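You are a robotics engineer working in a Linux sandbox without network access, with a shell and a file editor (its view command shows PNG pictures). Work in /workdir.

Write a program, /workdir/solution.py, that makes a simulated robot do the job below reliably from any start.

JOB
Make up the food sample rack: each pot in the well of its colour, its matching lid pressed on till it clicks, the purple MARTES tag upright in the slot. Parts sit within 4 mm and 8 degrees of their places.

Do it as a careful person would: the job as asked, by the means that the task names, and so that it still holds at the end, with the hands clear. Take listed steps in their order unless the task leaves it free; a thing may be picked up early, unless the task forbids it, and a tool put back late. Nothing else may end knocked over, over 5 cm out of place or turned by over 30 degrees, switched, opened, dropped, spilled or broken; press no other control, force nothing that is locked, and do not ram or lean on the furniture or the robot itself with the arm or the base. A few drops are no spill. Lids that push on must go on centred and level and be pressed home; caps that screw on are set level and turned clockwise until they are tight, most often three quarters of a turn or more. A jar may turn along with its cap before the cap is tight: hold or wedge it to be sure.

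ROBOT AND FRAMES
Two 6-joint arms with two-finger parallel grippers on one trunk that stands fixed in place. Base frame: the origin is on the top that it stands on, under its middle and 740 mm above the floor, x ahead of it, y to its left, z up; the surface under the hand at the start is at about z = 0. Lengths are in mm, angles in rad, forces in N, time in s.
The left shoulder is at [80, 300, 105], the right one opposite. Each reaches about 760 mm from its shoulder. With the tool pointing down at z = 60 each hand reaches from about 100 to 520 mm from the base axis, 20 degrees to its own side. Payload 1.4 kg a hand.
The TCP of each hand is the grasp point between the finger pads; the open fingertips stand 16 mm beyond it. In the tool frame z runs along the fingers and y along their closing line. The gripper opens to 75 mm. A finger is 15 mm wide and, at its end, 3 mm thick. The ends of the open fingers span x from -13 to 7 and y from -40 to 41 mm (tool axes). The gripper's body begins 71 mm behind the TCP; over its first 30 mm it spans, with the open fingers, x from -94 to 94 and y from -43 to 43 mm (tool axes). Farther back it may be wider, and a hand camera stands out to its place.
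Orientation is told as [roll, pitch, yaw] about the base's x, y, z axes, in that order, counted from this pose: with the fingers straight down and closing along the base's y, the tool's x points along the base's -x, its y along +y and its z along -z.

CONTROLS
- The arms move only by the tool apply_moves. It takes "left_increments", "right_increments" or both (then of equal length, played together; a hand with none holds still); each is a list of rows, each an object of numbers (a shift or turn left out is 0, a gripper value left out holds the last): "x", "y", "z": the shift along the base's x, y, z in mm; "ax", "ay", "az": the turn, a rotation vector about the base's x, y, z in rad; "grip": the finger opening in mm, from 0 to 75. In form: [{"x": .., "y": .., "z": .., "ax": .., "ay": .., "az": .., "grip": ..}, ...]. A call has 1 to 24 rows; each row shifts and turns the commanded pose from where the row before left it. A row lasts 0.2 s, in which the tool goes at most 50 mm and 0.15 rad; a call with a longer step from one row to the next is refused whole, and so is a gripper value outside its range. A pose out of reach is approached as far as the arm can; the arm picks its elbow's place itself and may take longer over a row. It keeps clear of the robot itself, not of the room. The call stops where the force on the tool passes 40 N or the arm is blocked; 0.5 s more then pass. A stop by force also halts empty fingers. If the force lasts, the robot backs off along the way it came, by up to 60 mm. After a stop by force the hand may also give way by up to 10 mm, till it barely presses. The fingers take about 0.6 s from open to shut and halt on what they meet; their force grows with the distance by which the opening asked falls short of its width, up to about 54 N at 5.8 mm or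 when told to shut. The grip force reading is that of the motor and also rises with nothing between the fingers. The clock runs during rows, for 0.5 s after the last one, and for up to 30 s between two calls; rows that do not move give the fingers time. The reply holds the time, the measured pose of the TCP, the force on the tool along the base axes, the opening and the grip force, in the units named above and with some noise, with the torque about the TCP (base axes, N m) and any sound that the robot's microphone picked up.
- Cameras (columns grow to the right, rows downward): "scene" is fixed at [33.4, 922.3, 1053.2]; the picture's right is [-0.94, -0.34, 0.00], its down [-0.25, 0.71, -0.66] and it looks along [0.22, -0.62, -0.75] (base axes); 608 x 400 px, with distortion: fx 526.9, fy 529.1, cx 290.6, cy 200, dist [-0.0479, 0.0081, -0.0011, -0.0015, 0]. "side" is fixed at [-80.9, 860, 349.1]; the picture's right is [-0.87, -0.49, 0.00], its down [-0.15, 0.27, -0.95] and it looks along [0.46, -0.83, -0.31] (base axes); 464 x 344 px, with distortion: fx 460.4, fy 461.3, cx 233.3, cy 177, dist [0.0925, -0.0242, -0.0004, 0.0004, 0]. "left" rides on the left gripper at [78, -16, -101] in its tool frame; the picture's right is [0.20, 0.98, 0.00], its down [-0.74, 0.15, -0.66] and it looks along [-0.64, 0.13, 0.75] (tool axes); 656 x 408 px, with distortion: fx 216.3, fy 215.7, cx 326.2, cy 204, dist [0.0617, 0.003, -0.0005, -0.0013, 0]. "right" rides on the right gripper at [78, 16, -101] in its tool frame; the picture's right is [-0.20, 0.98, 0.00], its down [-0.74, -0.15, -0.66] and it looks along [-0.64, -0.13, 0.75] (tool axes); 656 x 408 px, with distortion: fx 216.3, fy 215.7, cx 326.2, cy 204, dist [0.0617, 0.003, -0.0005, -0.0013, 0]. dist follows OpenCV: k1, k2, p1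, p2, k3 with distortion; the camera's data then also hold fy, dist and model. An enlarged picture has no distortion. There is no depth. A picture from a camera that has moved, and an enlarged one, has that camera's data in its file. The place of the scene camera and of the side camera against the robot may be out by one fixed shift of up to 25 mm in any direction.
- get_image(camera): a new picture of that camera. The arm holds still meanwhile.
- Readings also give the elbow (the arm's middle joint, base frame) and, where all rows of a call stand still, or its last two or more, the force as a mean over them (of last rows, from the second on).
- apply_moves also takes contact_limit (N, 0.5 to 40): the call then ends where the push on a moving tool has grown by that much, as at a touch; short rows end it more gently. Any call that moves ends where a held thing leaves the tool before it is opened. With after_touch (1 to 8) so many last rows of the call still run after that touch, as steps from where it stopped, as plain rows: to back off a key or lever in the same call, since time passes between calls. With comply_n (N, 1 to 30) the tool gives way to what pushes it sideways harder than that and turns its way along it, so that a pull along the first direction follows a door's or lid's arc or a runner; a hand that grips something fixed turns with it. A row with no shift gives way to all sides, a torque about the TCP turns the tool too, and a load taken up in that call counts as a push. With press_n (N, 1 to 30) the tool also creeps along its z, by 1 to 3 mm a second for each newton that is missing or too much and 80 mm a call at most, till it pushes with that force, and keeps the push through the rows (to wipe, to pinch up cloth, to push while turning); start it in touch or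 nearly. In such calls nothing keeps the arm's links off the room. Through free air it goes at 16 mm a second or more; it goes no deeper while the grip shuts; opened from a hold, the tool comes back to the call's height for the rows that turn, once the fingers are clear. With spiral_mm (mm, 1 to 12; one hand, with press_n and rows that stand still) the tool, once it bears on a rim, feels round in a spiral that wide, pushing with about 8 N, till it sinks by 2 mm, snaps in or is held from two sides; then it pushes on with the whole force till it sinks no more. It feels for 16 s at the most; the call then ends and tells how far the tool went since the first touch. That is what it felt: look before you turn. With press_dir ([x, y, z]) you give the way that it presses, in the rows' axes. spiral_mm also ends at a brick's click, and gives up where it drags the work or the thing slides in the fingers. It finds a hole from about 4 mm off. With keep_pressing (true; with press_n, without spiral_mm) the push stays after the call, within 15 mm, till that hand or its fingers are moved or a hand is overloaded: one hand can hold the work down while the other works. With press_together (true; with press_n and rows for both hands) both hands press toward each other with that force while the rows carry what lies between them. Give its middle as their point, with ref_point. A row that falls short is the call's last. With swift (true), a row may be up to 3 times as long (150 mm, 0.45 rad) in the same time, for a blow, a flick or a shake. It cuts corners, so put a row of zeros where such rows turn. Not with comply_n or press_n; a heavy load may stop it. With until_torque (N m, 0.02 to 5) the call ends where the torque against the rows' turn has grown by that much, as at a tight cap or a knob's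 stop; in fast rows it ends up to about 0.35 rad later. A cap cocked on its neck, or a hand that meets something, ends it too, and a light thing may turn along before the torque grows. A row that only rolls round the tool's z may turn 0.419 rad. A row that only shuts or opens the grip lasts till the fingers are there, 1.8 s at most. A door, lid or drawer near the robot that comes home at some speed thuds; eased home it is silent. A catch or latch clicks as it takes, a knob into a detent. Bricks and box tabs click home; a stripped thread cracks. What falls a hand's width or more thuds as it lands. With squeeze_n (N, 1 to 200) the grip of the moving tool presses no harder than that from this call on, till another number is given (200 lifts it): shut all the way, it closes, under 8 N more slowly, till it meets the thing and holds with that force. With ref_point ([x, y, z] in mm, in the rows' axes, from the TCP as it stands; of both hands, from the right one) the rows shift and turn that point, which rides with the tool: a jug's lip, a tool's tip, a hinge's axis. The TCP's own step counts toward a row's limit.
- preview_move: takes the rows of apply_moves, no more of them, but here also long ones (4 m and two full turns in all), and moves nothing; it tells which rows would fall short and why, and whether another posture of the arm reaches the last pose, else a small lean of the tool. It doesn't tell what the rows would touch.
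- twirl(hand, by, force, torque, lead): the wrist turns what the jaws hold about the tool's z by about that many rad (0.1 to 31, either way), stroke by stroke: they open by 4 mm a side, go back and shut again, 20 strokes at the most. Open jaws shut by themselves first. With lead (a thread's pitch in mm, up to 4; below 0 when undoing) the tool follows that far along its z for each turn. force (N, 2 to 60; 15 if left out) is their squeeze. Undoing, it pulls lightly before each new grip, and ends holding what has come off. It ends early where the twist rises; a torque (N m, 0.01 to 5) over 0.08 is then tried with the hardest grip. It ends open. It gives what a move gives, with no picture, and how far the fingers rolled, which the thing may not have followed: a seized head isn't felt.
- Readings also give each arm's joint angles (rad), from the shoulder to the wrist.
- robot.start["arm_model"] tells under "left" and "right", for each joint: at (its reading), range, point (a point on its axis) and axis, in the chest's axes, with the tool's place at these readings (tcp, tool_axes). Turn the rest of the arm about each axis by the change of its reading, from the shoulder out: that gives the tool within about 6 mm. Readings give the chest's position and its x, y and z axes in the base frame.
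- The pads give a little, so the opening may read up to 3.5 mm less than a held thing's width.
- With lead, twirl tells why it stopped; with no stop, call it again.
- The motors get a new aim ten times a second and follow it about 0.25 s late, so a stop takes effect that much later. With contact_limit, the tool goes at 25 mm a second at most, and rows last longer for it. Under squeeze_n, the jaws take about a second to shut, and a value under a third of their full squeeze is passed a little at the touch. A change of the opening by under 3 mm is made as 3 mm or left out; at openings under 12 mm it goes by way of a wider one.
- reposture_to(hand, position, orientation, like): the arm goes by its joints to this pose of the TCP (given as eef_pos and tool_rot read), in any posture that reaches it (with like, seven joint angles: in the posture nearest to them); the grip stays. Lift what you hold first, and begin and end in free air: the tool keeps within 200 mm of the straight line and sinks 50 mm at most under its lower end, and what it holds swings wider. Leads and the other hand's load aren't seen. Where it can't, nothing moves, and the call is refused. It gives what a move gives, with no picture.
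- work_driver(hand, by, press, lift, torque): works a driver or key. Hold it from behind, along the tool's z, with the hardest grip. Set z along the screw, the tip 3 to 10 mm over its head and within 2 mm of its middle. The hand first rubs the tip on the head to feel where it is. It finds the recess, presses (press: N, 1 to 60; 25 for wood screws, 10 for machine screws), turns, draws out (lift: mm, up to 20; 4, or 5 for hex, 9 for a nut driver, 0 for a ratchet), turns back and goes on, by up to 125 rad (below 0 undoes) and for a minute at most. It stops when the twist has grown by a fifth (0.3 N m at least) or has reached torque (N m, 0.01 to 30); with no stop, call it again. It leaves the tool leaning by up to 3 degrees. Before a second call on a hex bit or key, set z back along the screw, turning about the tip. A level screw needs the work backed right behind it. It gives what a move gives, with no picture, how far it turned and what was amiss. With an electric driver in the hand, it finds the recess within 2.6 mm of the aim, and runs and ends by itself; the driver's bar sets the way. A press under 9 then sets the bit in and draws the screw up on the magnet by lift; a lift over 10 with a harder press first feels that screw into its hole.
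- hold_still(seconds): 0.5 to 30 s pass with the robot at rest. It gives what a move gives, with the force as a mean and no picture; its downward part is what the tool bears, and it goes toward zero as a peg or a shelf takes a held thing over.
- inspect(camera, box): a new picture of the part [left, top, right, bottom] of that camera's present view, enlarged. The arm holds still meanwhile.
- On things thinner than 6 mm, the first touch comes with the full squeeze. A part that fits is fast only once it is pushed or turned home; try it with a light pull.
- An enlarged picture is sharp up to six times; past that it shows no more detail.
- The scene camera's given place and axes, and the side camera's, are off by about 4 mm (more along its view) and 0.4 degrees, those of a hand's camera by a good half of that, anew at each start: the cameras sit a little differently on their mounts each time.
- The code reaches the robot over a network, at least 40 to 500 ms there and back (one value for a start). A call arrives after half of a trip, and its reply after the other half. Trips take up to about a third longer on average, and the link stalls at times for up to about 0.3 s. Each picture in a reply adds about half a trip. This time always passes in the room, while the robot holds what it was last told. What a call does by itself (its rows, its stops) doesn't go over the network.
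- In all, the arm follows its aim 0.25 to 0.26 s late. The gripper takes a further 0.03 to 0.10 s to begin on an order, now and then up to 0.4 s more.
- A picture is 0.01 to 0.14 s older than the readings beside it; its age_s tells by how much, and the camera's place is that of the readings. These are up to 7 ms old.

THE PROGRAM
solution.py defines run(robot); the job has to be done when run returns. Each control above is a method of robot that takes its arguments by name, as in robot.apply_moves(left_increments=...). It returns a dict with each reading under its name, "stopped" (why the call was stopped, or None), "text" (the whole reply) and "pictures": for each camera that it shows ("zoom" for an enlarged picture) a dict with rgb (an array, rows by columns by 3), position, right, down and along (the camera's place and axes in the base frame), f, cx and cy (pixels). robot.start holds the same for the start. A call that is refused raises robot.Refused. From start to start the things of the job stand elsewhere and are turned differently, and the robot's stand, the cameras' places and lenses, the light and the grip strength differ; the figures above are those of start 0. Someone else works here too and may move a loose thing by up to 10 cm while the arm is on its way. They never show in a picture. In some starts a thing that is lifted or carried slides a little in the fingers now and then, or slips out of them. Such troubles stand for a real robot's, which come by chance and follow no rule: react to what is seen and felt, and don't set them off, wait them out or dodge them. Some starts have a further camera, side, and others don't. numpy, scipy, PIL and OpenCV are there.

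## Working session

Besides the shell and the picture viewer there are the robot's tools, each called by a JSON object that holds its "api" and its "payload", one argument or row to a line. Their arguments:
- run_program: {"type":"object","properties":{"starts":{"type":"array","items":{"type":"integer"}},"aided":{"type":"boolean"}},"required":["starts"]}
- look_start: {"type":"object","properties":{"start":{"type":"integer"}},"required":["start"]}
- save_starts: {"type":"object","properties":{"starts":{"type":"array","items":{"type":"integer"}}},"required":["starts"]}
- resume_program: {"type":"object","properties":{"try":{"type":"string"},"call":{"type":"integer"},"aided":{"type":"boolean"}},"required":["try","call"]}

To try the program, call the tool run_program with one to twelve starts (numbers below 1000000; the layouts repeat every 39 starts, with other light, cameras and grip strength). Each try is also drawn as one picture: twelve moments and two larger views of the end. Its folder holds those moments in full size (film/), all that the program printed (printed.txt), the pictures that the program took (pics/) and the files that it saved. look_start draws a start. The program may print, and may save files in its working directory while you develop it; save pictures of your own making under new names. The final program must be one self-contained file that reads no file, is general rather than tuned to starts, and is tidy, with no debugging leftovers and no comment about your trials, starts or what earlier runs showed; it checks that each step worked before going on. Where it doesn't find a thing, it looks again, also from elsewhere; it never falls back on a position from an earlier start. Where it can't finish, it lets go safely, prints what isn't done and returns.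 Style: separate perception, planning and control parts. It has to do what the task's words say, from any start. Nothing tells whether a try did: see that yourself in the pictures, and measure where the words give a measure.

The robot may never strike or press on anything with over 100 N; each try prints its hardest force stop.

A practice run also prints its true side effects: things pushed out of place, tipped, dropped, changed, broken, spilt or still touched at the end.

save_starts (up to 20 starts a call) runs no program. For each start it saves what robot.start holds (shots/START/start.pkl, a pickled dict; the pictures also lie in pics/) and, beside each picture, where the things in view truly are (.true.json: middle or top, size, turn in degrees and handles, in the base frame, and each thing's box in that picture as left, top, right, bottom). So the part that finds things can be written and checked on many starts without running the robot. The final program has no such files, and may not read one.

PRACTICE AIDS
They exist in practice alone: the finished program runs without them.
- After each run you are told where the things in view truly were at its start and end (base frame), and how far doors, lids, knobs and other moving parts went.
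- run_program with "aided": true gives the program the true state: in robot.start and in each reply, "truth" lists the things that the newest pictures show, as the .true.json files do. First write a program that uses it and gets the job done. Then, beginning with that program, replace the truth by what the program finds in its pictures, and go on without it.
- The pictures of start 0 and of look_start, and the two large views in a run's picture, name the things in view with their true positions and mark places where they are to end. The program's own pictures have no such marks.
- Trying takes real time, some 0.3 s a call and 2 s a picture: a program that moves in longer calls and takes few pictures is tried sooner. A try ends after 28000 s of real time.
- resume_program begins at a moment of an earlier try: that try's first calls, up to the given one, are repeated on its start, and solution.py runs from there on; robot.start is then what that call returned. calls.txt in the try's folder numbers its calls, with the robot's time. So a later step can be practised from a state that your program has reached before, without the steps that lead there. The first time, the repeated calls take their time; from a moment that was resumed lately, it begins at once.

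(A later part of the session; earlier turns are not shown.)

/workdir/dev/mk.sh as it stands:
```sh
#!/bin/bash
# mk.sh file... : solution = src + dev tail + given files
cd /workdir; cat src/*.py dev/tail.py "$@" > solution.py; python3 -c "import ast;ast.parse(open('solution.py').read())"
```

```bash
cd /workdir && cat src/b_percep.py
```

```text
# ======================================================================================================
# Perception
# ======================================================================================================

def painted(hsv, paint):
    hue, tolerance, saturation, brightness = paint
    return ((np.abs((hsv[..., 0] - hue + 180) % 360 - 180) < tolerance)
            & (hsv[..., 1] > saturation) & (hsv[..., 2] > brightness))


def camera_pose(picture):
    axes = np.c_[picture["right"], picture["down"], picture["along"]]
    return frame(picture["position"], Rotation.from_matrix(axes).as_matrix())


class View:
    """A picture of a hand camera, with its colour cast taken out."""

    def __init__(self, side, picture, mount, opening):
        self.side, self.mount, self.opening = side, mount, opening
        self.read = camera_pose(picture) @ inverse(mount)
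        self.focal = np.array([picture["f"], picture.get("fy", picture["f"])])
        self.centre = np.array([picture["cx"], picture["cy"]])
        self.distortion = np.array(picture.get("dist", np.zeros(5)), float)
        rgb = picture["rgb"].astype(np.float32)
        self.size = np.array(rgb.shape[1::-1])
        self.rgb = rgb / self._cast(rgb[::4, ::4].reshape(-1, 3))
        self.hsv = cv2.cvtColor(cv2.GaussianBlur(self.rgb, (0, 0), 0.7), cv2.COLOR_RGB2HSV)

    @staticmethod
    def _cast(pixels):
        top = pixels.max(1)
        greys = pixels[(pixels.min(1) > 0.75 * top) & (top > 90) & (top < 220)]
        return np.median(greys / greys.mean(1, keepdims=True), 0) if len(greys) > 200 else np.float32(1)

    def project(self, points):
        """Pixels of points in the camera's frame."""
        x, y = np.clip(points[:, :2] / np.maximum(points[:, 2:], 1e-3), -3, 3).T
        k1, k2, p1, p2, k3 = self.distortion
        r2 = x * x + y * y
        gain = 1 + r2 * (k1 + r2 * (k2 + r2 * k3))
        return self.centre + self.focal * np.c_[x * gain + 2 * p1 * x * y + p2 * (r2 + 2 * x * x),
                                                y * gain + 2 * p2 * x * y + p1 * (r2 + 2 * y * y)]

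    def rays(self, pixels):
        matrix = np.array([[self.focal[0], 0, self.centre[0]], [0, self.focal[1], self.centre[1]], [0, 0, 1]])
        flat = cv2.undistortPoints(np.array(pixels, float).reshape(-1, 1, 2), matrix, self.distortion)[:, 0]
        return np.c_[flat, np.ones(len(flat))]

    def contains(self, pixels):
        return ((pixels > 4) & (pixels < self.size - 5)).all(1)

    def blobs(self, paint):
        """The convex outlines of the patches of one paint."""
        mask = cv2.morphologyEx(np.uint8(painted(self.hsv, paint)), cv2.MORPH_CLOSE, np.ones((3, 3)))
        contours = cv2.findContours(mask, cv2.RETR_EXTERNAL, cv2.CHAIN_APPROX_SIMPLE)[0]
        return [cv2.convexHull(contour)[:, 0] for contour in contours if cv2.contourArea(contour) > 25]

    def find_edges(self, pixels, normals, paints, window):
        """How far along each normal the paint ends, in pixels; nan where it doesn't within the window."""
        steps = np.arange(-np.ceil(window) - 2, np.ceil(window) + 2.1, 0.5)
        lines = np.float32(pixels[:, None] + normals[:, None] * steps[:, None])
        colours = cv2.remap(self.rgb, lines, None, cv2.INTER_LINEAR, borderMode=cv2.BORDER_REPLICATE)
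        inside = painted(cv2.cvtColor(colours, cv2.COLOR_RGB2HSV), paints.T[..., None])
        change = np.linalg.norm(colours[:, 5:-1] - colours[:, 1:-5], axis=2)
        before, here, after = change[:, :-2], change[:, 1:-1], change[:, 2:]
        score = here * (here >= before) * (here >= after) * np.exp(-0.5 * (steps[4:-4] / window) ** 2)
        score *= (inside[:, :-8] | inside[:, 1:-7]) * (1 - 0.8 * inside[:, 8:])
        best = np.arange(len(pixels)), score.argmax(1)
        peak = 0.25 * (before - after)[best] / np.minimum((before - 2 * here + after)[best], -1e-6)
        return np.where(score[best] > 8, steps[4:-4][best[1]] + peak, np.nan)


ARM_STATES = len(ERROR_SPREAD)
STATES = len(SIDES) * ARM_STATES + 6 * len(THINGS)
ARM_SLOT = {side: slice(i * ARM_STATES, (i + 1) * ARM_STATES) for i, side in enumerate(SIDES)}
THING_SLOT = {thing: slice(STATES - 6 * (i + 1), STATES - 6 * i) for i, thing in enumerate(THINGS)}


# Spreads of a thing's six states. A held thing's y is the fingers' closing line.
ON_TABLE = (60, 60, 0.15, 0.002, 0.002, 0.5)
SIGHTED = (6, 6, 0.15, 0.002, 0.002, 0.1)
SET_DOWN = (1, 1, 0.3, 0.008, 0.008, 0.02)
ASKEW = (4, 4, 4, 0.15, 0.15, 0.1)
DRIFT = (0.1, 0.1, 0, 0, 0, 0)
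GRIPPED = (1, 0.4, 1, 0.01, 0.02, 0.01)
CREEP = (0.2, 0.05, 0.2, 0.001, 0.005, 0.001)
SLID = (6, 2, 6, 0.05, 0.2, 0.05)


def twist(change):
    return np.r_[change[:3, 3], turn_vector(change[:3, :3])]


def twist_about(pose):
    """Takes a shift along the pose's axes and a turn about its origin to a twist about the map's origin."""
    rotation = pose[:3, :3]
    return np.block([[rotation, np.cross(pose[:3, 3], rotation.T).T], [np.zeros((3, 3)), rotation]])


class Belief:
    """The arms' errors and the things' poses, with their joint covariance.

    The pose of a held thing is in its tool's frame. A thing's states are a shift and a turn in its own frame.
    """

    def __init__(self):
        self.errors = {side: np.zeros(ARM_STATES) for side in SIDES}
        self.poses, self.holders = {}, {}
        self.covariance = np.diag(np.r_[np.tile(ERROR_SPREAD, len(SIDES)), np.zeros(6 * len(THINGS))] ** 2)

    def shifted(self, step=np.zeros(STATES)):
        other = copy.copy(self)
        other.errors = {side: self.errors[side] + step[slot] for side, slot in ARM_SLOT.items()}
        other.poses = {thing: pose @ frame(step[THING_SLOT[thing]][:3], turn(step[THING_SLOT[thing]][3:]))
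                       for thing, pose in self.poses.items()}
        other.holders, other.covariance = dict(self.holders), self.covariance.copy()
        return other

    def _restart(self, states, spread):
        self.covariance[states, :] = self.covariance[:, states] = 0
        self.covariance[states, states] = np.diag(np.square(spread))

    def put(self, thing, pose, spread, holder=None):
        self.forget(thing)
        self.poses[thing] = pose
        if holder:
            self.holders[thing] = holder
        self._restart(THING_SLOT[thing], spread)

    def forget(self, thing):
        self.poses.pop(thing, None)
        self.holders.pop(thing, None)

    def loosen(self, thing, spread):
        self.covariance[THING_SLOT[thing], THING_SLOT[thing]] += np.diag(np.square(spread))

    def loosen_arm(self, side):
        spread = 0.3 * ERROR_SPREAD
        spread[CAMERA_SHIFT] = spread[CAMERA_TURN] = 0
        self.covariance[ARM_SLOT[side], ARM_SLOT[side]] += np.diag(spread ** 2)

    def surprise(self, other, side):
        """The squared distance of another belief's arm errors from these, in standard deviations."""
        change = other.errors[side] - self.errors[side]
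        return change @ np.linalg.solve(self.covariance[ARM_SLOT[side], ARM_SLOT[side]], change)

    def renew_play(self, side):
        self.errors[side][PLAY] = 0
        first = ARM_SLOT[side].start
        self._restart(slice(first + PLAY.start, first + PLAY.stop), ERROR_SPREAD[PLAY])

    def frames(self, view, nudge=0):
        """True poses of the tool and of the camera when the picture was taken."""
        errors = self.errors[view.side] + nudge
        tool = true_pose(view.side, errors, view.read)
        return tool, tool @ frame(errors[CAMERA_SHIFT]) @ view.mount @ frame(rotation=turn(errors[CAMERA_TURN]))

    def place(self, thing, tool):
        return tool @ self.poses[thing] if thing in self.holders else self.poses[thing]

    def is_on_rack(self, thing):
        if thing == RACK or thing in self.holders or RACK not in self.poses:
            return False
        return (np.abs((inverse(self.poses[RACK]) @ self.poses[thing])[:2, 3]) < RACK_HALF).all()

    def is_slotted(self, thing):
        return thing.kind == "tag" and thing not in self.holders and lean(self.poses[thing]) < 0.3

    def outline(self, thing, eye):
        shapes = [OUTLINES[thing.kind]]
        if self.is_slotted(thing):
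            shapes.append(slot_outline)
        if thing.kind == "lid" and not self.is_on_rack(thing):
            shapes.append(skirt_outline)
        return np.vstack([np.zeros((0, 13))] + [part for shape in shapes for part in shape(thing.colour, eye)])

    def solids(self, but=()):
        """What stands on the table, with the piece of the holder under each tag that is in it."""
        solids = [FIXTURES]
        for thing, pose in self.poses.items():
            if thing not in but and thing not in self.holders:
                solids.append(SOLIDS[thing.kind] @ inverse(pose))
            if self.is_slotted(thing) and not self.is_on_rack(thing):
                solids.append(HOLDER_PIECE @ inverse(pose))
        return np.concatenate(solids)


class Support(namedtuple("Support", "points share matched")):
    """Points of a thing's outline that should show, their share of the whole, and the share of them found."""

    @property
    def in_view(self):
        return self.points >= 14

    @property
    def confirmed(self):
        return self.in_view and self.matched >= 0.55

    @property
    def doubted(self):
        return self.in_view and not self.confirmed

    @property
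    def convincing(self):
        return self.points >= 24 and self.share > 0.4 and self.matched >= 0.7


class EdgeFit:
    """Corrects a belief by the outlines of things in one picture: an iterated Kalman step."""

    EDGE_NOISE, NARROW_WINDOW, FARTHEST = 0.5, 2.5, 650.

    def __init__(self, view, belief):
        self.view = view
        self.hand = hand_solids(view.opening)
        self.tool_motion, self.camera_motion = np.zeros((2, 6, STATES))
        tool, camera = belief.frames(view)
        for i, nudge in enumerate(1e-5 * np.eye(ARM_STATES), ARM_SLOT[view.side].start):
            nudged_tool, nudged_camera = belief.frames(view, nudge)
            self.tool_motion[:, i] = 1e5 * twist(nudged_tool @ inverse(tool))
            self.camera_motion[:, i] = 1e5 * twist(nudged_camera @ inverse(camera))

    def motion(self, belief, thing, pose):
        """The thing's twist against the camera, per unit of each state."""
        motion = self.tool_motion * (thing in belief.holders) - self.camera_motion
        motion[:, THING_SLOT[thing]] = twist_about(pose)
        return motion

    def outline(self, belief, thing, tool, camera):
        """The part of the outline that should show: pixels, normals, paints, and pixels moved per twist."""
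        view, pose, eye = self.view, belief.place(thing, tool), camera[:3, 3]
        rows = belief.outline(thing, mapped(inverse(pose), eye))
        whole, points = max(len(rows), 1), mapped(pose, rows[:, :3])
        seen = mapped(inverse(camera), points)
        keep = view.contains(view.project(seen)) & (np.linalg.norm(seen, axis=1) < self.FARTHEST)
        if keep.any():
            solids = [belief.solids(but=[thing]), self.hand @ inverse(tool)]
            solids += [SOLIDS[other.kind] @ inverse(tool @ belief.poses[other])
                       for other, side in belief.holders.items() if other != thing and side == view.side]
            keep[keep] = ~hidden(np.concatenate(solids), (points + 4 * unit(eye - points))[keep], eye, 1.2)
        rows, points, seen = rows[keep], points[keep], seen[keep]
        pixels = view.project(seen)
        slopes = np.stack([(view.project(seen + 0.01 * axis) - pixels) / 0.01 for axis in camera[:3, :3]], 2)
        along = unit(np.einsum("nij,nj->ni", slopes, rows[:, 3:6] @ pose[:3, :3].T))
        normals = along[:, ::-1] * [1, -1]
        gradients = np.einsum("ni,nij->nj", normals, slopes)
        signs = np.sign((gradients * (rows[:, 6:9] @ pose[:3, :3].T)).sum(1))[:, None]
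        normals, gradients = normals * signs, gradients * signs
        return pixels, normals, rows[:, 9:], np.c_[gradients, np.cross(points, gradients)], len(rows) / whole

    def first_window(self, belief, thing, levers, motion):
        spread = np.sqrt(((levers @ (motion @ belief.covariance @ motion.T)) * levers).sum(1).max())
        scale = np.median(np.linalg.norm(levers[:, :3], axis=1))
        return max(min(3 * spread, (24 if thing == RACK else 15) * scale), 4)

    def run(self, prior, things, start=None):
        """The corrected belief, and the support that each thing has in it."""
        step = np.zeros(STATES) if start is None else start
        windows, supports, settled = {}, {}, 0
        while settled < 2:
            belief = prior.shifted(step)
            tool, camera = belief.frames(self.view)
            information, pull = np.zeros((STATES, STATES)), np.zeros(STATES)
            for thing in things:
                pixels, normals, paints, levers, share = self.outline(belief, thing, tool, camera)
                supports[thing] = Support(len(pixels), share, 0.)
                if not supports[thing].in_view:
                    windows[thing] = self.NARROW_WINDOW
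                    continue
                motion = self.motion(belief, thing, belief.place(thing, tool))
                if thing in windows:
                    windows[thing] = max(0.7 * windows[thing], self.NARROW_WINDOW)
                else:
                    windows[thing] = self.first_window(prior, thing, levers, motion)
                misses = self.view.find_edges(pixels, normals, paints, windows[thing])
                found = np.isfinite(misses)
                misses, levers = misses[found], levers[found]
                noise = self.EDGE_NOISE * windows[thing] / self.NARROW_WINDOW
                weights = 1 / (noise ** 2 + misses ** 2 / 1.5)
                information += motion.T @ (levers.T * weights @ levers) @ motion
                pull += motion.T @ (levers.T @ (weights * misses))
                supports[thing] = Support(len(pixels), share, np.sum(np.abs(misses) < 1) / len(pixels))
            covariance = np.linalg.solve(np.eye(STATES) + prior.covariance @ information, prior.covariance)
            step = covariance @ (pull + information @ step)
            settled += all(window <= self.NARROW_WINDOW for window in windows.values())
        belief = prior.shifted(step)
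        belief.covariance = (covariance + covariance.T) / 2
        return belief, supports

    def explain(self, prior, thing, found):
        """The step by which the prior agrees with where a thing was found; None if the thing has been moved."""
        marks = [(*well, RACK_TOP) for well in WELLS.values()] if thing == RACK else [10 * Z]
        expected = mapped(prior.poses[thing], marks)
        seen = mapped(prior.frames(self.view)[1] @ inverse(found.frames(self.view)[1]) @ found.poses[thing], marks)
        levers = np.vstack([np.c_[np.eye(3), np.cross(point, np.eye(3))] for point in expected])
        slopes = levers @ self.motion(prior, thing, prior.poses[thing])
        miss = (seen - expected).ravel()
        weighted = np.linalg.solve(slopes @ prior.covariance @ slopes.T + 4 * np.eye(len(miss)), miss)
        return prior.covariance @ slopes.T @ weighted if miss @ weighted < 30 else None


def patches(view, camera, colour, height):
    """Where the patches of a paint lie if they are at this height: their middles and their outlines."""
    for blob in view.blobs(PAINT[colour]):
        rays = view.rays(blob) @ camera[:3, :3].T
        moments = cv2.moments(blob)
        middle = camera[:3, :3] @ view.rays([moments["m10"] / moments["m00"], moments["m01"] / moments["m00"]])[0]
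        if unit(middle)[2] < -0.2:
            reach = (height - camera[2, 3]) / middle[2]
            yield camera[:3, 3] + reach * middle, camera[:3, 3] + reach * rays


def rack_guesses(view, camera):
    """Poses of the rack from pairs of ring-sized patches, each after the count of patches that it explains."""
    rings = [(colour, middle[:2]) for colour in WELLS for middle, outline in patches(view, camera, colour, RACK_TOP)
             if 45 < np.linalg.norm(np.ptp(outline, axis=0)) < 170]
    guesses = []
    for (first, a), (second, b) in itertools.combinations(rings, 2):
        span = np.subtract(WELLS[second], WELLS[first])
        if first != second and 0.75 < np.linalg.norm(b - a) / np.linalg.norm(span) < 1.33:
            rotation = turn((heading(b - a) - heading(span)) * Z)
            origin = (a + b - rotation[:2, :2] @ np.add(WELLS[first], WELLS[second])) / 2
            misses = [np.linalg.norm(origin + rotation[:2, :2] @ WELLS[colour] - middle) for colour, middle in rings]
            guesses.append((sum(max(1 - miss / 30, 0) for miss in misses), frame((*origin, 0), rotation)))
    return [guess for guess in sorted(guesses, key=lambda guess: -guess[0])[:3] if guess[0] > 2]


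def part_guesses(view, camera, thing):
    """Poses of a pot, lid or tag from each patch of its paint that has about the right width."""
    height = {"pot": (LABEL_BOTTOM + LABEL_TOP) / 2, "lid": LID_HEIGHT * 0.6,
              "tag": HOLDER_FLOOR + (SLOT_DEPTH + TAG_HEIGHT) / 2}[thing.kind]
    for middle, outline in patches(view, camera, thing.colour, height):
        away = unit((middle - camera[:3, 3]) * [1, 1, 0])
        width = np.ptp(outline @ np.cross(Z, away))
        if not 20 < width < 75 or min(np.linalg.norm(middle - foot) for foot in FOOT.values()) > 680:
            continue
        if thing.kind == "tag":
            for yaw in heading(away) + np.array([0, -0.6, 0.6]):
                yield frame((*middle[:2], HOLDER_FLOOR), turn(yaw * Z))
        else:
            yield frame(middle * [1, 1, 0] + (10 if thing.kind == "pot" else 0) * away)


def quality(supports):
    shares = [support.matched for support in supports.values() if support.in_view]
    return np.mean(shares) if shares else 1.


class Perception:
    """Keeps the belief up to date: follows the things that it knows and looks for the others."""

    PUSHED_AT_MOST = 130.

    def __init__(self):
        self.belief = Belief()
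        self.viewpoints = {thing: [] for thing in THINGS}
        self.last_places = {}

    def is_sure_of(self, thing):
        """Whether the thing has been seen from two places, as a drawing of it wouldn't be."""
        places = self.viewpoints[thing]
        return thing in self.belief.poses and len(places) > 1 and np.linalg.norm(np.ptp(places, axis=0)) > 40

    def lose(self, part, tool):
        """Notes that a part has left the tool, and is somewhere under it."""
        self.last_places[part] = self.belief.place(part, tool)[:3, 3] * [1, 1, 0]
        self.belief.forget(part)

    def survey(self, views):
        """Takes in many pictures; first those that show the rack, which tells the arms' errors best."""
        def rack_score(view):
            return max([score for score, _ in rack_guesses(view, self.belief.frames(view)[1])], default=0)
        for view in sorted(views, key=rack_score, reverse=True):
            self.observe(view)

    def observe(self, view):
        """Takes in a picture, and tells the support that each known thing has in it."""
        prior = self.belief
        prior.renew_play(view.side)
        for thing in prior.poses:
            prior.loosen(thing, CREEP if thing in prior.holders else DRIFT)
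        fit = EdgeFit(view, prior)
        self.belief, supports = self._follow(fit, prior)
        if quality(supports) < 0.7:
            prior.loosen_arm(view.side)
            looser, looser_supports = self._follow(fit, prior)
            if quality(looser_supports) > quality(supports) + 0.15:
                self.belief, supports = looser, looser_supports
        for thing in THINGS[1:]:
            if supports[thing].doubted and not self.is_sure_of(thing):
                self.belief.forget(thing)
        for thing in THINGS:
            held = thing in self.belief.holders
            if thing in self.belief.poses and supports[thing].in_view and supports[thing].matched < 0.7:
                if held or self.belief.is_on_rack(thing):
                    self._refit(fit, thing, supports, SLID if held else ASKEW)
            if not (held or supports[thing].confirmed):
                self._detect(fit, thing, supports)
        tool, camera = self.belief.frames(view)
        for thing in THINGS:
            if supports[thing].confirmed:
                self.viewpoints[thing].append(camera[:3, 3])
                self.last_places[thing] = self.belief.place(thing, tool)[:3, 3]
        return supports

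    @staticmethod
    def _follow(fit, prior):
        """Fits the known things, and again without those that don't match."""
        things = [thing for thing in prior.poses if prior.holders.get(thing, fit.view.side) == fit.view.side]
        supports = dict.fromkeys(THINGS, Support(0, 0, 0))
        while True:
            belief, latest = fit.run(prior, things)
            supports.update(latest)
            if not any(support.doubted for support in latest.values()):
                return belief, supports
            things = [thing for thing in things if latest[thing].confirmed]

    def _refit(self, fit, thing, supports, spread):
        trial = self.belief.shifted()
        trial.loosen(thing, spread)
        trial, support = fit.run(trial, [thing])
        if support[thing].convincing and support[thing].matched > supports[thing].matched + 0.15:
            self.belief, supports[thing] = trial, support[thing]

    def _best_guess(self, fit, thing, supports):
        camera = self.belief.frames(fit.view)[1]
        if thing == RACK:
            guesses = [pose for _, pose in rack_guesses(fit.view, camera)]
        else:
            guesses = part_guesses(fit.view, camera, thing)
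        taken = self.belief.solids(but=[other for other in THINGS if not supports[other].confirmed])
        best = None, Support(0, 0, 0)
        for guess in guesses:
            if thing.kind in ("pot", "lid") and gaps(taken, guess[None, :3, 3] + 5 * Z)[0] < 5:
                continue
            trial = self.belief.shifted()
            trial.put(thing, guess, ON_TABLE)
            trial, support = fit.run(trial, [thing])
            plausible = self.belief.surprise(trial, fit.view.side) < (40 if thing == RACK else 15)
            if plausible and support[thing].convincing and support[thing].matched > best[1].matched:
                best = trial, support[thing]
        return best

    def _detect(self, fit, thing, supports):
        found, support = self._best_guess(fit, thing, supports)
        if found is None:
            return
        sure = self.is_sure_of(thing)
        step = fit.explain(self.belief, thing, found) if sure or thing == RACK and RACK in self.belief.poses else None
        if step is not None:
            same, same_support = fit.run(self.belief, [thing], step)
            if same_support[thing].matched > support.matched - 0.1:
                self.belief, supports[thing] = same, same_support[thing]
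                return
        nearby = np.linalg.norm(found.poses[thing][:3, 3] - self.last_places.get(thing, np.inf)) < self.PUSHED_AT_MOST
        if sure and not (nearby and (supports[thing].in_view or support.matched > 0.85)):
            return
        if not sure:
            self.viewpoints[thing] = []
        supports[thing] = support
        if thing != RACK:
            self.belief.put(thing, found.poses[thing], SIGHTED)
            return
        for part in filter(self.belief.is_on_rack, self.belief.poses):
            found.put(part, found.poses[RACK] @ inverse(self.belief.poses[RACK]) @ found.poses[part], SET_DOWN)
        self.belief = found
```

```bash
cd /workdir && cat src/c_plan.py src/d_control.py
```

```text
# ======================================================================================================
# Planning
# ======================================================================================================

TILTS = np.radians([-8, 0, 8, 15, 22, 29, 36])
YAWS = np.radians(np.arange(-105, 106, 15))
WIDTH = {"pot": 2 * POT_RADIUS, "lid": 2 * LID_RADIUS, "tag": 2 * TAG_HALF[1]}
RELEASE_GAP, PRESS_GAP = 12., 10.
CARRY_HEIGHT = 82.
TRAVEL_HEIGHT = 116.
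EASY_RADIUS = 320.

# Joint angles in degrees, the same for both arms. The lookouts cover the table, and differ enough
# to tell the arm's errors apart.
PARKING = (-60, -15, 105, 67, 90, 0)
LOOKOUTS = [(20, -25, 115, 65, 65, -60), (30, -20, 120, 65, 115, -85), (50, 15, 80, 75, 100, 60),
            (45, -5, 105, 80, 65, 50), (5, 5, 90, 80, 115, 75), (-10, -5, 100, 70, 115, 90),
            (-40, -10, 90, 70, 60, 100), (-40, -25, 115, 70, 90, 35)]

# held: the part's pose in the tool's frame. start and end: its poses, with the yaws that suit the hand.
Plan = namedtuple("Plan", "side held start end")


def station(side, degrees):
    return forward(side, np.radians(degrees))[0]


def upright(origin, yaw):
    return frame(origin, turn(yaw * Z))


def leaning(tilt):
    return turn(-tilt * Y) @ TOOL_DOWN


def hold(kind, tilt):
    """A part's pose in the frame of a tool that leans by tilt. A lid is taken with the tips just off the table."""
    pinch, height = {"pot": ((-2, 0, 5), 46), "tag": ((-2, 0, 5), 40),
                     "lid": ((-1, 0, 10), 3 + 6 * np.cos(tilt) + 8 * np.sin(abs(tilt)))}[kind]
    return frame(pinch) @ inverse(frame(height * Z, leaning(tilt)))


def turned_like(kind, pose, like):
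    """The pose of a part, turned about its own axis as near to the yaw of like as its shape allows."""
    yaw = heading(like[:3, 0])
    if kind == "tag":
        yaw += wrapped(2 * (heading(pose[:3, 0]) - yaw)) / 2
    return upright(pose[:3, 3], yaw)


def to_polar(side, pose):
    """Azimuth, radius and height round the arm's foot; yaw against the azimuth, pitch and roll."""
    offset = pose[:3, 3] - FOOT[side]
    angles = Rotation.from_matrix(turn(-heading(offset) * Z) @ pose[:3, :3] @ TOOL_DOWN).as_euler("ZYX")
    return np.r_[heading(offset), np.hypot(*offset[:2]), offset[2], angles]


def from_polar(side, polar):
    azimuth, radius, height, yaw, pitch, roll = polar
    return frame(FOOT[side] + turn(azimuth * Z) @ [radius, 0, height],
                 turn((azimuth + yaw) * Z) @ turn(pitch * Y) @ turn(roll * X) @ TOOL_DOWN)


def backdrop(point):
    """The unmapped room behind a far thing, where leaflets and boxes may stand."""
    plane = np.array([-1, 0, 0.45, max(point[0], 470) + 50]) / np.hypot(1, 0.45)
    return np.resize(plane, (1, FACES, 4))


def clearance(side, tool, opening, solids):
    balls = hand_balls(side, opening)
    points = mapped(tool, balls[:, :3])
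    over_table = (points[:, 2] - balls[:, 3])[balls[:, 3] > 0]
    return min((gaps(solids, points) - balls[:, 3]).min(), over_table.min())


def meets_itself(side, joints):
    """Whether the hand comes too near to the arm's foot or to the upper arm."""
    tool, (shoulder, elbow, _, _) = forward(side, joints)
    if np.linalg.norm(tool[:2, 3] - FOOT[side][:2]) > 260:
        return False
    balls = hand_balls(side, WIDE_OPEN)
    points = mapped(tool, balls[:, :3])
    for start, end, radius in ((FOOT[side], FOOT[side] + SHOULDER_UP * Z, 68), (shoulder, elbow, 48)):
        along = np.clip((points - start) @ (end - start) / ((end - start) @ (end - start)), 0, 1)
        if (np.linalg.norm(points - start - np.outer(along, end - start), axis=1) - balls[:, 3]).min() < radius:
            return True
    return False


class Planner:
    def __init__(self, perception):
        self.perception = perception

    @property
    def belief(self):
        return self.perception.belief

    def goal(self, part):
        """Where a part belongs."""
        poses = self.belief.poses
        if part.kind == "lid":
            return poses[pot_of(part)] @ frame(LID_HOME * Z)
        if part.kind == "pot":
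            return poses[RACK] @ frame((*WELLS[part.colour], WELL_FLOOR))
        return poses[RACK] @ upright((*SLOT, RACK_TOP), np.pi / 2)

    def is_home(self, part):
        needed = [part, RACK] + [pot_of(part)] * (part.kind == "lid")
        if part in self.belief.holders or not all(thing in self.belief.poses for thing in needed):
            return False
        offset = inverse(self.goal(part)) @ self.belief.poses[part]
        return np.linalg.norm(offset[:3, 3]) < 3.5 and lean(offset) < 0.1

    def reserve(self, side, tool):
        """How far the joints are from their limits at this true pose; negative if the arm can't take it up."""
        errors = self.belief.errors[side]
        joints = backward(side, inverse(base_error(side, errors)) @ tool) - errors[OFFSET]
        reserve = min((joints - JOINT_LOW).min(), (JOINT_HIGH - joints).min(), joints[2] - ELBOW_BENT)
        return -1 if reserve > 0 and meets_itself(side, joints) else reserve

    def within_reach(self, side, tool, farthest=100):
        """The pose, drawn toward a radius that suits the arm as far as it has to be; None if that doesn't help."""
        polar = to_polar(side, tool)
        for shift in np.sign(EASY_RADIUS - polar[1]) * np.arange(0, farthest, 4):
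            tool = from_polar(side, polar + [0, shift, 0, 0, 0, 0])
            if self.reserve(side, tool) > 0.03:
                return tool
        return None

    def near_to(self, side, tool):
        drawn = self.within_reach(side, tool)
        return tool if drawn is None else drawn

    def route(self, side, start, end, height, stride):
        """Poses that go up to the height, round the arm's foot, and down to the end."""
        corners = np.array([to_polar(side, pose) for pose in (start, start, end, end)])
        corners[1:3, 2] = np.maximum(corners[1:3, 2], height)
        poses = []
        for a, b in itertools.pairwise(corners):
            change = b - a
            length = np.linalg.norm([change[0] * max(a[1], b[1]), *change[1:3]])
            swing = max(np.linalg.norm([change[0] + change[3], *change[4:]]), abs(change[3]))
            count = int(np.ceil(max(length, 300 * swing) / stride - 0.01))
            poses += [self.near_to(side, from_polar(side, a + change * (i + 1) / count)) for i in range(count)]
        return poses[:-1] + [end]

    def stances(self, side, part, pose, held, opening):
        """The ways to hold a part at this pose and to rise from there, as (cost, pose with its yaw), best first."""
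        solids = np.concatenate([self.belief.solids(but=[part]), backdrop(pose[:3, 3])])
        azimuth, rise = heading(pose[:3, 3] - FOOT[side]), max(CARRY_HEIGHT - pose[2, 3], 30)
        yaws = wrapped(heading(pose[:3, 0]) + np.array([0, np.pi]) - azimuth) if part.kind == "tag" else YAWS
        found = []
        for yaw in yaws:
            stance = upright(pose[:3, 3], azimuth + yaw)
            tool = stance @ inverse(held)
            reserve = min(self.reserve(side, tool) - 0.02, self.reserve(side, raised(tool, 28)))
            if reserve < 0.03:
                continue
            above = self.within_reach(side, raised(tool, rise), 45)
            if above is None:
                continue
            gap = min(clearance(side, step, opening, solids) for step in (tool, raised(tool, 28), above))
            if gap > 2:
                drawn_in = np.linalg.norm(above[:2, 3] - tool[:2, 3])
                strain = 8 * max(0.3 - reserve, 0) ** 2 + 0.05 * drawn_in
                found.append((0.3 * yaw ** 2 + 0.012 * max(16 - gap, 0) ** 2 + strain, stance))
        return sorted(found, key=lambda option: option[0])

    def endings(self, side, part, pose, held):
        return self.stances(side, part, pose, held, WIDTH[part.kind] + RELEASE_GAP)

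    def moves(self, part, start, end):
        """Plans that take a part from one pose to another in one grip, best first."""
        options = []
        for side, tilt in itertools.product(SIDES, TILTS):
            held = hold(part.kind, tilt)
            starts = self.stances(side, part, start, held, WIDE_OPEN)[:3]
            ends = self.endings(side, part, end, held)[:2] if starts else []
            reach = max(np.linalg.norm(pose[:2, 3] - FOOT[side][:2]) for pose in (start, end))
            for (start_cost, first), (end_cost, last) in itertools.product(starts, ends):
                cost = start_cost + end_cost + 3 * (tilt - 0.15) ** 2 + reach / 400
                options.append((cost, Plan(side, held, first, last)))
        return [plan for _, plan in sorted(options, key=lambda option: option[0])]

    def free_spots(self, part, near):
        """Clear places on the table, those that are roomy and close to all of the points first."""
        spots = np.array([(x, y, 0) for x in range(130, 451, 20) for y in range(-460, 461, 20)], float)
        room = gaps(self.belief.solids(but=[part]), spots + 5 * Z)
        way = np.max([np.linalg.norm(spots - point, axis=1) for point in near], 0)
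        order = np.argsort(way - 3 * np.minimum(room, 80))
        return [frame(spot) for spot in spots[order][room[order] > 45][:12]]

    def plans(self, part):
        """Plans that take a part straight to its goal; then plans with a spot from which a new grip gets it there."""
        start, goal = self.belief.poses[part], self.goal(part)
        yield from ((plan, None) for plan in self.moves(part, start, goal)[:10])
        if part.kind != "tag":
            for spot in self.free_spots(part, [start[:3, 3], *FOOT.values()]):
                if np.linalg.norm(spot[:3, 3] - start[:3, 3]) > 40 and self.moves(part, spot, goal):
                    yield from ((plan, spot) for plan in self.moves(part, start, spot)[:3])

    def press_poses(self, lid, side):
        """Hands and poses with the shut fingertips just over a lid's middle, best first; side is at hand."""
        options = []
        for other, tilt in itertools.product(SIDES, TILTS):
            held = frame((3, 0, FINGERTIP)) @ inverse(frame((LID_HEIGHT + PRESS_GAP) * Z, leaning(tilt)))
            for cost, stance in self.stances(other, lid, self.belief.poses[lid], held, 0)[:1]:
                options.append((cost + 3 * (tilt - 0.1) ** 2 + (other != side), other, stance @ inverse(held)))
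        return [option[1:] for option in sorted(options, key=lambda option: option[0])]

    def tour(self, part, plan):
        """The tool's poses all through a plan."""
        pick, put = (pose @ inverse(plan.held) for pose in (plan.start, plan.end))
        return [pick] + self.route(plan.side, pick, put, pick[2, 3] - plan.start[2, 3] + CARRY_HEIGHT, 60)

    def lookouts_for(self, point, mounts):
        """The lookouts of both arms and more between them, those that see the point best first."""
        def off_aim(option):
            camera = station(*option) @ mounts[option[0]]
            seen = mapped(inverse(camera), point)
            return np.linalg.norm(seen) / 400 + np.linalg.norm((unit(seen) - unit([0, -0.45, 1])) * [0.6, 2, 1])
        between = [(base - 12, *others, 0) for base, *others, _ in LOOKOUTS]
        return sorted(itertools.product(SIDES, LOOKOUTS + between), key=off_aim)


# ======================================================================================================
# Control
# ======================================================================================================

class Setback(Exception):
    """A step didn't work; the job looks at how things stand and goes on from there."""


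class Impasse(Exception):
    """A part can't be dealt with as things stand."""


def name(thing):
    return f"the {thing.colour} {thing.kind}"


class Driver:
    """Turns read poses into rows for the robot, and keeps its latest readings."""

    MOST_ROWS, LONGEST_SHIFT, LONGEST_TURN = 24, 48., 0.145
    TOUCH = 8.  # a push that the joints' friction doesn't account for

    def __init__(self, robot):
        self.robot, self.reply, self.clicks = robot, robot.start, 0
        self.mounts = {side: inverse(self.pose(side)) @ camera_pose(robot.start["pictures"][side]) for side in SIDES}

    def pose(self, side):
        rotation = Rotation.from_euler("xyz", self.reply[f"{side}_tool_rot"]).as_matrix() @ TOOL_DOWN
        return frame(self.reply[f"{side}_eef_pos"], rotation)

    def opening(self, side):
        return self.reply[f"{side}_grip_width"]

    def push(self, side):
        """The force with which the tool bears down."""
        return self.reply[f"{side}_ft_force"][2]

    def call(self, control, **arguments):
        try:
            return control(**arguments)
        except self.robot.Refused as refusal:
            raise Setback(str(refusal)) from refusal

    def view(self, side):
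        picture = self.call(self.robot.get_image, camera=side)["pictures"][side]
        return View(side, picture, self.mounts[side], self.opening(side))

    @staticmethod
    def row(step):
        return dict(zip(("x", "y", "z", "ax", "ay", "az"), map(float, step)))

    def steps(self, side, poses):
        """From the tool's pose through the poses, each kept within the joints' ranges."""
        poses = [forward(side, np.clip(backward(side, pose), JOINT_LOW, JOINT_HIGH - 0.02))[0] for pose in poses]
        return [np.r_[b[:3, 3] - a[:3, 3], turn_vector(b[:3, :3] @ a[:3, :3].T)]
                for a, b in itertools.pairwise([self.pose(side), *poses])]

    def send(self, side, rows, **options):
        for first in range(0, len(rows), self.MOST_ROWS):
            options[f"{side}_increments"] = rows[first:first + self.MOST_ROWS]
            self.reply = self.call(self.robot.apply_moves, **options)
            self.clicks += any(sound in str(self.reply.get("heard")) for sound in ("snap", "click"))
            if self.reply["stopped"]:
                raise Setback(self.reply["stopped"])

    def follow(self, side, poses, stride=LONGEST_SHIFT, **options):
        rows = []
        for step in self.steps(side, poses):
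            count = int(max(np.linalg.norm(step[:3]) / stride, np.linalg.norm(step[3:]) / self.LONGEST_TURN)) + 1
            rows += [self.row(step / count)] * count
        self.send(side, rows + [{}], **options)

    def settle(self, side, pose, sideways, upward):
        """Makes up for what the soft joints fall short of a pose, down to these tolerances."""
        for _ in range(5):
            step, = self.steps(side, [pose])
            if np.hypot(*step[:2]) < sideways and abs(step[2]) < upward and np.linalg.norm(step[3:]) < sideways / 40:
                return
            if step[2] < -upward and self.push(side) > self.TOUCH:
                raise Setback("the hand has come down on something")
            excess = max(np.linalg.norm(step[:3]) / 10, np.linalg.norm(step[3:]) / 0.1, 1)
            self.send(side, [self.row(0.8 * step / excess)])

    def lower(self, side, by, stride, **options):
        count = int(abs(by) / stride) + 1
        self.send(side, [{"z": -float(by) / count}] * count + [{}], **options)

    def grip(self, side, opening, **options):
        self.send(side, [{"grip": float(opening)}, {}], **options)

    def allows(self, side, poses):
        """Whether the robot finds that the arm can go through these poses."""
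        picked = np.unique(np.linspace(0, len(poses) - 1, self.MOST_ROWS).round().astype(int))
        rows = [self.row(step) for step in self.steps(side, [poses[i] for i in picked])]
        preview = self.call(self.robot.preview_move, **{f"{side}_increments": rows})
        return not preview.get(f"{side} hand would fall short")


class Hand:
    """The skills of one arm, in true poses."""

    SQUEEZE = {"pot": 30, "lid": 35, "tag": 25}
    GRIP_HEIGHT = {"pot": 46, "lid": 8, "tag": 40}
    DEPTH = {"pot": RACK_TOP - WELL_FLOOR, "lid": POT_HEIGHT - LID_HOME, "tag": SLOT_DEPTH}
    FIRM_PRESS, HARDEST_PRESS, DEEPEST_PRESS = 18., 32., 100.

    def __init__(self, side, driver, perception, planner):
        self.side, self.driver, self.perception, self.planner = side, driver, perception, planner
        self.parked, self.source = False, None

    @property
    def belief(self):
        return self.perception.belief

    @property
    def pose(self):
        return true_pose(self.side, self.belief.errors[self.side], self.driver.pose(self.side))

    def read(self, pose):
        return read_pose(self.side, self.belief.errors[self.side], pose)

    def look(self):
        return self.perception.observe(self.driver.view(self.side))

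    def travel(self, end, height=TRAVEL_HEIGHT, stride=42.):
        self.parked = False
        route = self.planner.route(self.side, self.pose, end, height, stride)
        self.driver.follow(self.side, [self.read(pose) for pose in route])

    def go(self, pose, stride=20., tolerances=None):
        """A straight move, made up to the tolerances if there are any."""
        read = self.read(pose)
        self.driver.follow(self.side, [read], stride)
        if tolerances:
            self.driver.settle(self.side, read, *tolerances)

    def rise(self, by):
        self.go(self.planner.near_to(self.side, raised(self.pose, by)))

    def park(self):
        if not self.parked:
            self.travel(station(self.side, PARKING))
            self.parked = True

    def may_do(self, part, plan):
        tour = self.planner.tour(part, plan)
        way = self.planner.route(self.side, self.pose, tour[0], TRAVEL_HEIGHT, 60)
        return self.driver.allows(self.side, [self.read(pose) for pose in way + tour])

    def holds(self, part):
        return abs(self.driver.opening(self.side) + 1 - WIDTH[part.kind]) < 4

    def watch(self, part):
        """Looks at the held part and at what lies under it."""
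        self.look()
        if not self.holds(part):
            raise Setback(f"{name(part)} has slipped")

    def sight(self, part, plan):
        """Looks at the part, and gives the tool's pose on it if it's still where the plan has it."""
        if not self.look()[part].confirmed:
            raise Setback(f"{name(part)} isn't where it was")
        pose = turned_like(part.kind, self.belief.poses[part], plan.start)
        if not is_near(pose, plan.start, 8, 0.2):
            raise Setback(f"{name(part)} has been moved")
        return pose @ inverse(plan.held)

    def pick(self, part, plan):
        tool = plan.start @ inverse(plan.held)
        self.travel(self.planner.near_to(self.side, raised(tool, TRAVEL_HEIGHT - tool[2, 3])))
        self.go(raised(self.sight(part, plan), 28), tolerances=(1.5, 4))
        self.go(self.sight(part, plan), 10, (1, 1.5))
        self.source = self.sight(part, plan) @ plan.held
        self.driver.grip(self.side, 0, squeeze_n=self.SQUEEZE[part.kind])
        if not self.holds(part):
            raise Setback(f"the fingers missed {name(part)}")
        held = inverse(self.pose) @ self.source
        held[1, 3] -= mapped(held, self.GRIP_HEIGHT[part.kind] * Z)[1]
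        self.belief.put(part, held, GRIPPED, self.side)

    def target(self, part, spot):
        return self.planner.goal(part) if spot is None else spot

    def over(self, part, spot, ending, height):
        """The tool's pose that holds the part this high over its target, as the two are now believed to be."""
        return raised(turned_like(part.kind, self.target(part, spot), ending), height) @ inverse(self.belief.poses[part])

    def carry(self, part, spot):
        """Carries the held part over its goal, or over a spot; tells how it is to be turned there."""
        for _ in range(4):
            held, target = self.belief.poses[part], self.target(part, spot)
            endings = self.planner.endings(self.side, part, target, held)
            if not endings:
                raise Setback(f"{name(part)} can't be set down the way it is held")
            ending = endings[0][1]
            planned = self.over(part, spot, ending, max(CARRY_HEIGHT - target[2, 3], 30))
            height = self.pose[2, 3] + CARRY_HEIGHT - (self.pose @ held)[2, 3]
            self.travel(self.planner.near_to(self.side, planned), height, 28.)
            self.watch(part)
            if is_near(self.over(part, spot, ending, max(CARRY_HEIGHT - target[2, 3], 30)), planned, 10, 0.12):
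                return ending
        raise Setback(f"{name(part)} keeps shifting")

    def align(self, part, aim):
        for _ in range(4):
            self.go(aim(), tolerances=(0.6, 2.5))
            self.watch(part)
            if np.linalg.norm(aim()[:2, 3] - self.pose[:2, 3]) < 0.8:
                return

    def seat(self, tool):
        """Lowers the tool to its pose and tells whether it got there; lifts it again if the part rests too high."""
        depth, clicks = self.pose[2, 3] - tool[2, 3] + 3, self.driver.clicks
        self.driver.lower(self.side, depth, 4)
        for _ in range(2):
            if self.pose[2, 3] - tool[2, 3] > 1.5 and self.driver.push(self.side) < Driver.TOUCH:
                self.driver.lower(self.side, 4, 4)
                depth += 4
        seated = self.pose[2, 3] - tool[2, 3] < 3.5 or self.driver.clicks > clicks
        self.driver.lower(self.side, -2 if seated else -depth, 10)
        return seated

    def deliver(self, part, spot=None):
        """Puts the held part in its goal, or on a spot."""
        ending = self.carry(part, spot)
        hover = self.DEPTH[part.kind] + 5 if spot is None or part.kind == "tag" else 8
        for _ in range(3):
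            self.align(part, lambda: self.over(part, spot, ending, hover))
            if self.seat(self.over(part, spot, ending, 0)):
                break
        else:
            raise Setback(f"{name(part)} doesn't go in")
        pose = self.pose @ self.belief.poses[part]
        self.belief.put(part, upright((*pose[:2, 3], self.target(part, spot)[2, 3]), heading(pose[:3, 0])), SET_DOWN)
        self.let_go()

    def set_aside(self, part):
        """Puts the held part down for a new grip: a tag where it came from, others on a clear spot nearby."""
        held = self.belief.poses[part]
        spots = [self.source] if part.kind == "tag" else self.planner.free_spots(part, [self.pose[:3, 3]])
        for spot in spots:
            if self.planner.endings(self.side, part, spot, held):
                return self.deliver(part, spot)
        raise Setback(f"there is no place for {name(part)}")

    def let_go(self):
        self.driver.grip(self.side, min(self.driver.opening(self.side) + 1 + RELEASE_GAP, WIDE_OPEN))
        self.rise(34)
        self.driver.grip(self.side, WIDE_OPEN)

    def press(self, lid, tool, has_clicked):
        """Presses on the lid with the shut fingertips: firmly, and ever harder till it has clicked."""
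        place = self.belief.poses[lid]
        self.driver.grip(self.side, 0, squeeze_n=10)
        self.travel(tool)
        if self.look()[lid].doubted or not is_near(self.belief.poses[lid], place, 5, np.inf):
            raise Setback(f"{name(lid)} isn't where it was")
        self.go(frame(self.belief.poses[lid][:3, 3] - place[:3, 3]) @ tool, tolerances=(1.5, 5))
        clicks, depth = self.driver.clicks, 0
        while depth < self.DEEPEST_PRESS:
            enough = self.FIRM_PRESS if has_clicked or self.driver.clicks > clicks else self.HARDEST_PRESS
            if self.driver.push(self.side) > enough:
                break
            self.driver.lower(self.side, 9, 4)
            depth += 9
        self.driver.lower(self.side, -depth - 15, 15)
        self.driver.grip(self.side, WIDE_OPEN)
```

```bash
cd /workdir && cat src/e_job.py dev/tail.py dev/sum.sh; dev/mk.sh
```

```text
# ======================================================================================================
# The job
# ======================================================================================================

class Job:
    PARTS = [*POTS, *LIDS, TAG]
    ROUNDS, STEPS = 3, 10
    TABLE_MIDDLE = np.array([340., 0., 0.])

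    def __init__(self, robot):
        self.driver, self.perception = Driver(robot), Perception()
        self.planner = Planner(self.perception)
        self.hands = {side: Hand(side, self.driver, self.perception, self.planner) for side in SIDES}
        self.busy = self.hands["left"]
        self.unchecked, self.clicked, self.presses = set(), set(), Counter()

    @property
    def belief(self):
        return self.perception.belief

    def take_hand(self, side):
        """The hand of this side, once the other one is out of its way."""
        for hand in self.hands.values():
            if hand.side != side:
                self.busy = hand
                hand.park()
        self.busy = self.hands[side]
        return self.busy

    def view_from(self, side, lookout):
        self.take_hand(side).travel(station(side, lookout))
        return self.driver.view(side)

    def survey(self):
        views = []
        for side, lookout in itertools.product(("right", "left"), LOOKOUTS):
            with contextlib.suppress(Setback):
                views.append(self.view_from(side, lookout))
        self.perception.survey(views)

    def locate(self, thing):
        """Where there is doubt about a thing, looks for it from one place after another till it is seen."""
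        if thing not in self.unchecked and self.perception.is_sure_of(thing):
            return
        doubts = 0
        place = self.perception.last_places.get(thing, self.TABLE_MIDDLE)
        for side, lookout in self.planner.lookouts_for(place, self.driver.mounts):
            support = self.perception.observe(self.view_from(side, lookout))[thing]
            if support.confirmed and self.perception.is_sure_of(thing):
                self.unchecked.discard(thing)
                return
            doubts += support.doubted
            if support.doubted and doubts > 2:
                self.belief.forget(thing)
        raise Impasse(f"{name(thing)} can't be found")

    def check(self, part):
        if not self.busy.look()[part].confirmed:
            self.unchecked.add(part)

    def move(self, part):
        for plan, spot in self.planner.plans(part):
            hand = self.take_hand(plan.side)
            if hand.may_do(part, plan):
                self.presses[part] = 0
                hand.pick(part, plan)
                hand.deliver(part, spot)
                return self.check(part)
        raise Impasse(f"there is no way to bring {name(part)} to its place")

    def fasten(self, lid):
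        options = self.planner.press_poses(lid, self.busy.side)
        if not options:
            raise Impasse(f"there is no way to press {name(lid)}")
        side, tool = options[0]
        self.take_hand(side).press(lid, tool, lid in self.clicked)
        self.presses[lid] += 1

    def is_done(self, part):
        fast = part.kind != "lid" or (part in self.clicked and self.presses[part] > 0)
        return fast and part not in self.unchecked and self.planner.is_home(part)

    def advance(self, part):
        """Takes the next step that the part needs. A lid that two presses don't get home is put on anew."""
        self.locate(RACK)
        if part.kind == "lid" and not self.is_done(pot_of(part)):
            raise Impasse(f"{name(pot_of(part))} isn't in its well")
        self.locate(part)
        if not self.planner.is_home(part) or self.presses[part] >= 2:
            self.move(part)
        elif part.kind == "lid":
            self.fasten(part)

    def recover(self, part):
        """Frees the hand after a setback."""
        hand = self.busy
        if part in self.belief.holders and hand.holds(part):
            with contextlib.suppress(Setback):
                hand.set_aside(part)
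        if part in self.belief.holders:
            self.perception.lose(part, hand.pose)
        with contextlib.suppress(Setback):
            hand.let_go()
            self.check(part)

    def complete(self, part):
        for _ in range(self.STEPS):
            if self.is_done(part):
                return
            clicks = self.driver.clicks
            try:
                self.advance(part)
            except Setback as setback:
                print(f"Setback: {setback}.")
                self.recover(part)
            if self.driver.clicks > clicks:
                self.clicked.add(part)

    def run(self):
        self.survey()
        for part in self.PARTS * self.ROUNDS:
            try:
                self.complete(part)
            except Impasse as impasse:
                print(f"Put off: {impasse}.")
        for hand in self.hands.values():
            with contextlib.suppress(Setback):
                hand.park()
        undone = [name(part) for part in self.PARTS if not self.is_done(part)]
        print(f"Not done: {', '.join(undone)}." if undone else "The rack is made up.")


def run(robot):
    Job(robot).run()


# ---------------- dev only
import sys as _sys, os as _os, pickle as _pk, time as _time
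_sys.path.insert(0,'/workdir/dev')
import dbg as _dbg
np.set_printoptions(precision=1,suppress=True,linewidth=200)
class _Self:
    def __getattr__(s,k): return globals()[k]
_P=_Self()
class _Rob:
    def __init__(s,r): s._r=r; s.start=r.start; s.Refused=r.Refused; s.n=0; s.truth=r.start.get('truth')
    def note(s,T):
        s.truth=T; old=s.__dict__.setdefault('seen',[])
        for t in T:
            key=(t['name'],tuple(t['centre']),t['tilt'])
            if not any(k[0]==key[0] and np.abs(np.subtract(k[1],key[1])).max()<1.5 and abs(k[2]-key[2])<2 for k in old):
                old.append(key)
                if s.n>40: print('    TRUTH',t['name'],t['centre'],'yaw',t['yaw'],'tilt',t['tilt'])
    def __getattr__(s,k):
        f=getattr(s._r,k)
        def g(**kw):
            o=f(**kw); s.n+=1
            if o.get('truth'): s.note(o['truth'])
            if k=='apply_moves':
                for h in SIDES:
                    R=kw.get(h+'_increments')
                    if R:
                        d=np.array([[r.get(c,0) for c in'xyz'] for r in R]).sum(0); gr=[r['grip'] for r in R if 'grip' in r]
                        ex={a:b for a,b in o.items() if not a.startswith(('left_','right_','chest')) and 'joints allow' not in a and not a.startswith('stop') and a not in('text','pictures','truth','time','stopped')}
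                        print(f"  #{s.n} t{o['time']:.0f} {h[0]} n{len(R)} d{d} {gr or ''} { {a:b for a,b in kw.items() if 'incr' not in a} or ''} -> {np.array(o[h+'_eef_pos'])} F{np.array(o[h+'_ft_force'])} w{o[h+'_grip_width']} g{o[h+'_grasp_force']} {o['stopped'] or ''} {ex or ''}")
            elif k=='preview_move':
                print(f'  #{s.n} preview',[v[:150] for a,v in o.items() if 'short' in a])
            return o
        return g
_obs=Perception.observe; _cnt=[0]; _LOG=[]
def _observe(self,view):
    before=(self.belief.shifted(),); t0=_time.time()
    s=_obs(self,view); i=_cnt[0]; _cnt[0]+=1; b=self.belief
    _os.makedirs('ov',exist_ok=True); cv2.imwrite(f'ov/{i:03d}.jpg',_dbg.draw(_P,view,b,s),[1,88])
    v=copy.copy(view); v.rgb=v.rgb.astype(np.float16); v.hsv=None
    _pk.dump(dict(view=v.__dict__,belief=(before[0].errors,{tuple(k):x for k,x in before[0].poses.items()},{tuple(k):x for k,x in before[0].holders.items()},before[0].covariance.astype(np.float64))),open(f'ov/{i:03d}.pkl','wb'))
    held=''.join(f" HELD {b.poses[t][:3,3]} {np.degrees(turn_vector((b.frames(view)[0]@b.poses[t])[:3,:3]@turn(-heading((b.frames(view)[0]@b.poses[t])[:3,0])*Z)))[:2]}" for t in b.holders)
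    print(f' v{i}',view.side[0],' '.join(f"{t.kind[0]}{t.colour[:2]}:{x.matched*100:.0f}{'' if x.confirmed else '!'}" for t,x in s.items() if x.in_view),held,'play',np.round(np.degrees(b.errors[view.side][PLAY])*100).astype(int))
    return s
Perception.observe=_observe
def _start(robot):
    _sys.stdout=open('log.txt','w',buffering=1); return _Rob(robot)
_adv=Job.advance
def _advance(self,part):
    print('=====',name(part)); _adv(self,part)
    if part in self.belief.poses: print('rel goal',(inverse(self.planner.goal(part))@self.belief.poses[part])[:3,3],round(np.degrees(lean(self.belief.poses[part])),1))
Job.advance=_advance
def run(robot):
    import traceback
    try: Job(_start(robot)).run()
    except Exception: traceback.print_exc(file=_sys.stdout); raise
#!/bin/bash
# sum.sh RUNPREFIX : events per start
for d in $(ls -d /workdir/runs/$1_start* | sort -V); do f=$d/log.txt; [ -f $f ] || f=$d/printed.txt
echo "--- $(basename $d): snaps $(grep -c "'snap'" $f) $(grep -E "^Setback|^Put off|^Not done|made up|Traceback|Error" $f | sed -E 's/; the commanded.*//; s/Setback: //' | cut -c1-110 | uniq -c | sed -E 's/^ +1 //; s/^ +//' | tr '\n' '|')"
grep -h "TRUTH" $f | awk '$NF>4' | head -${2:-4}; done
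```

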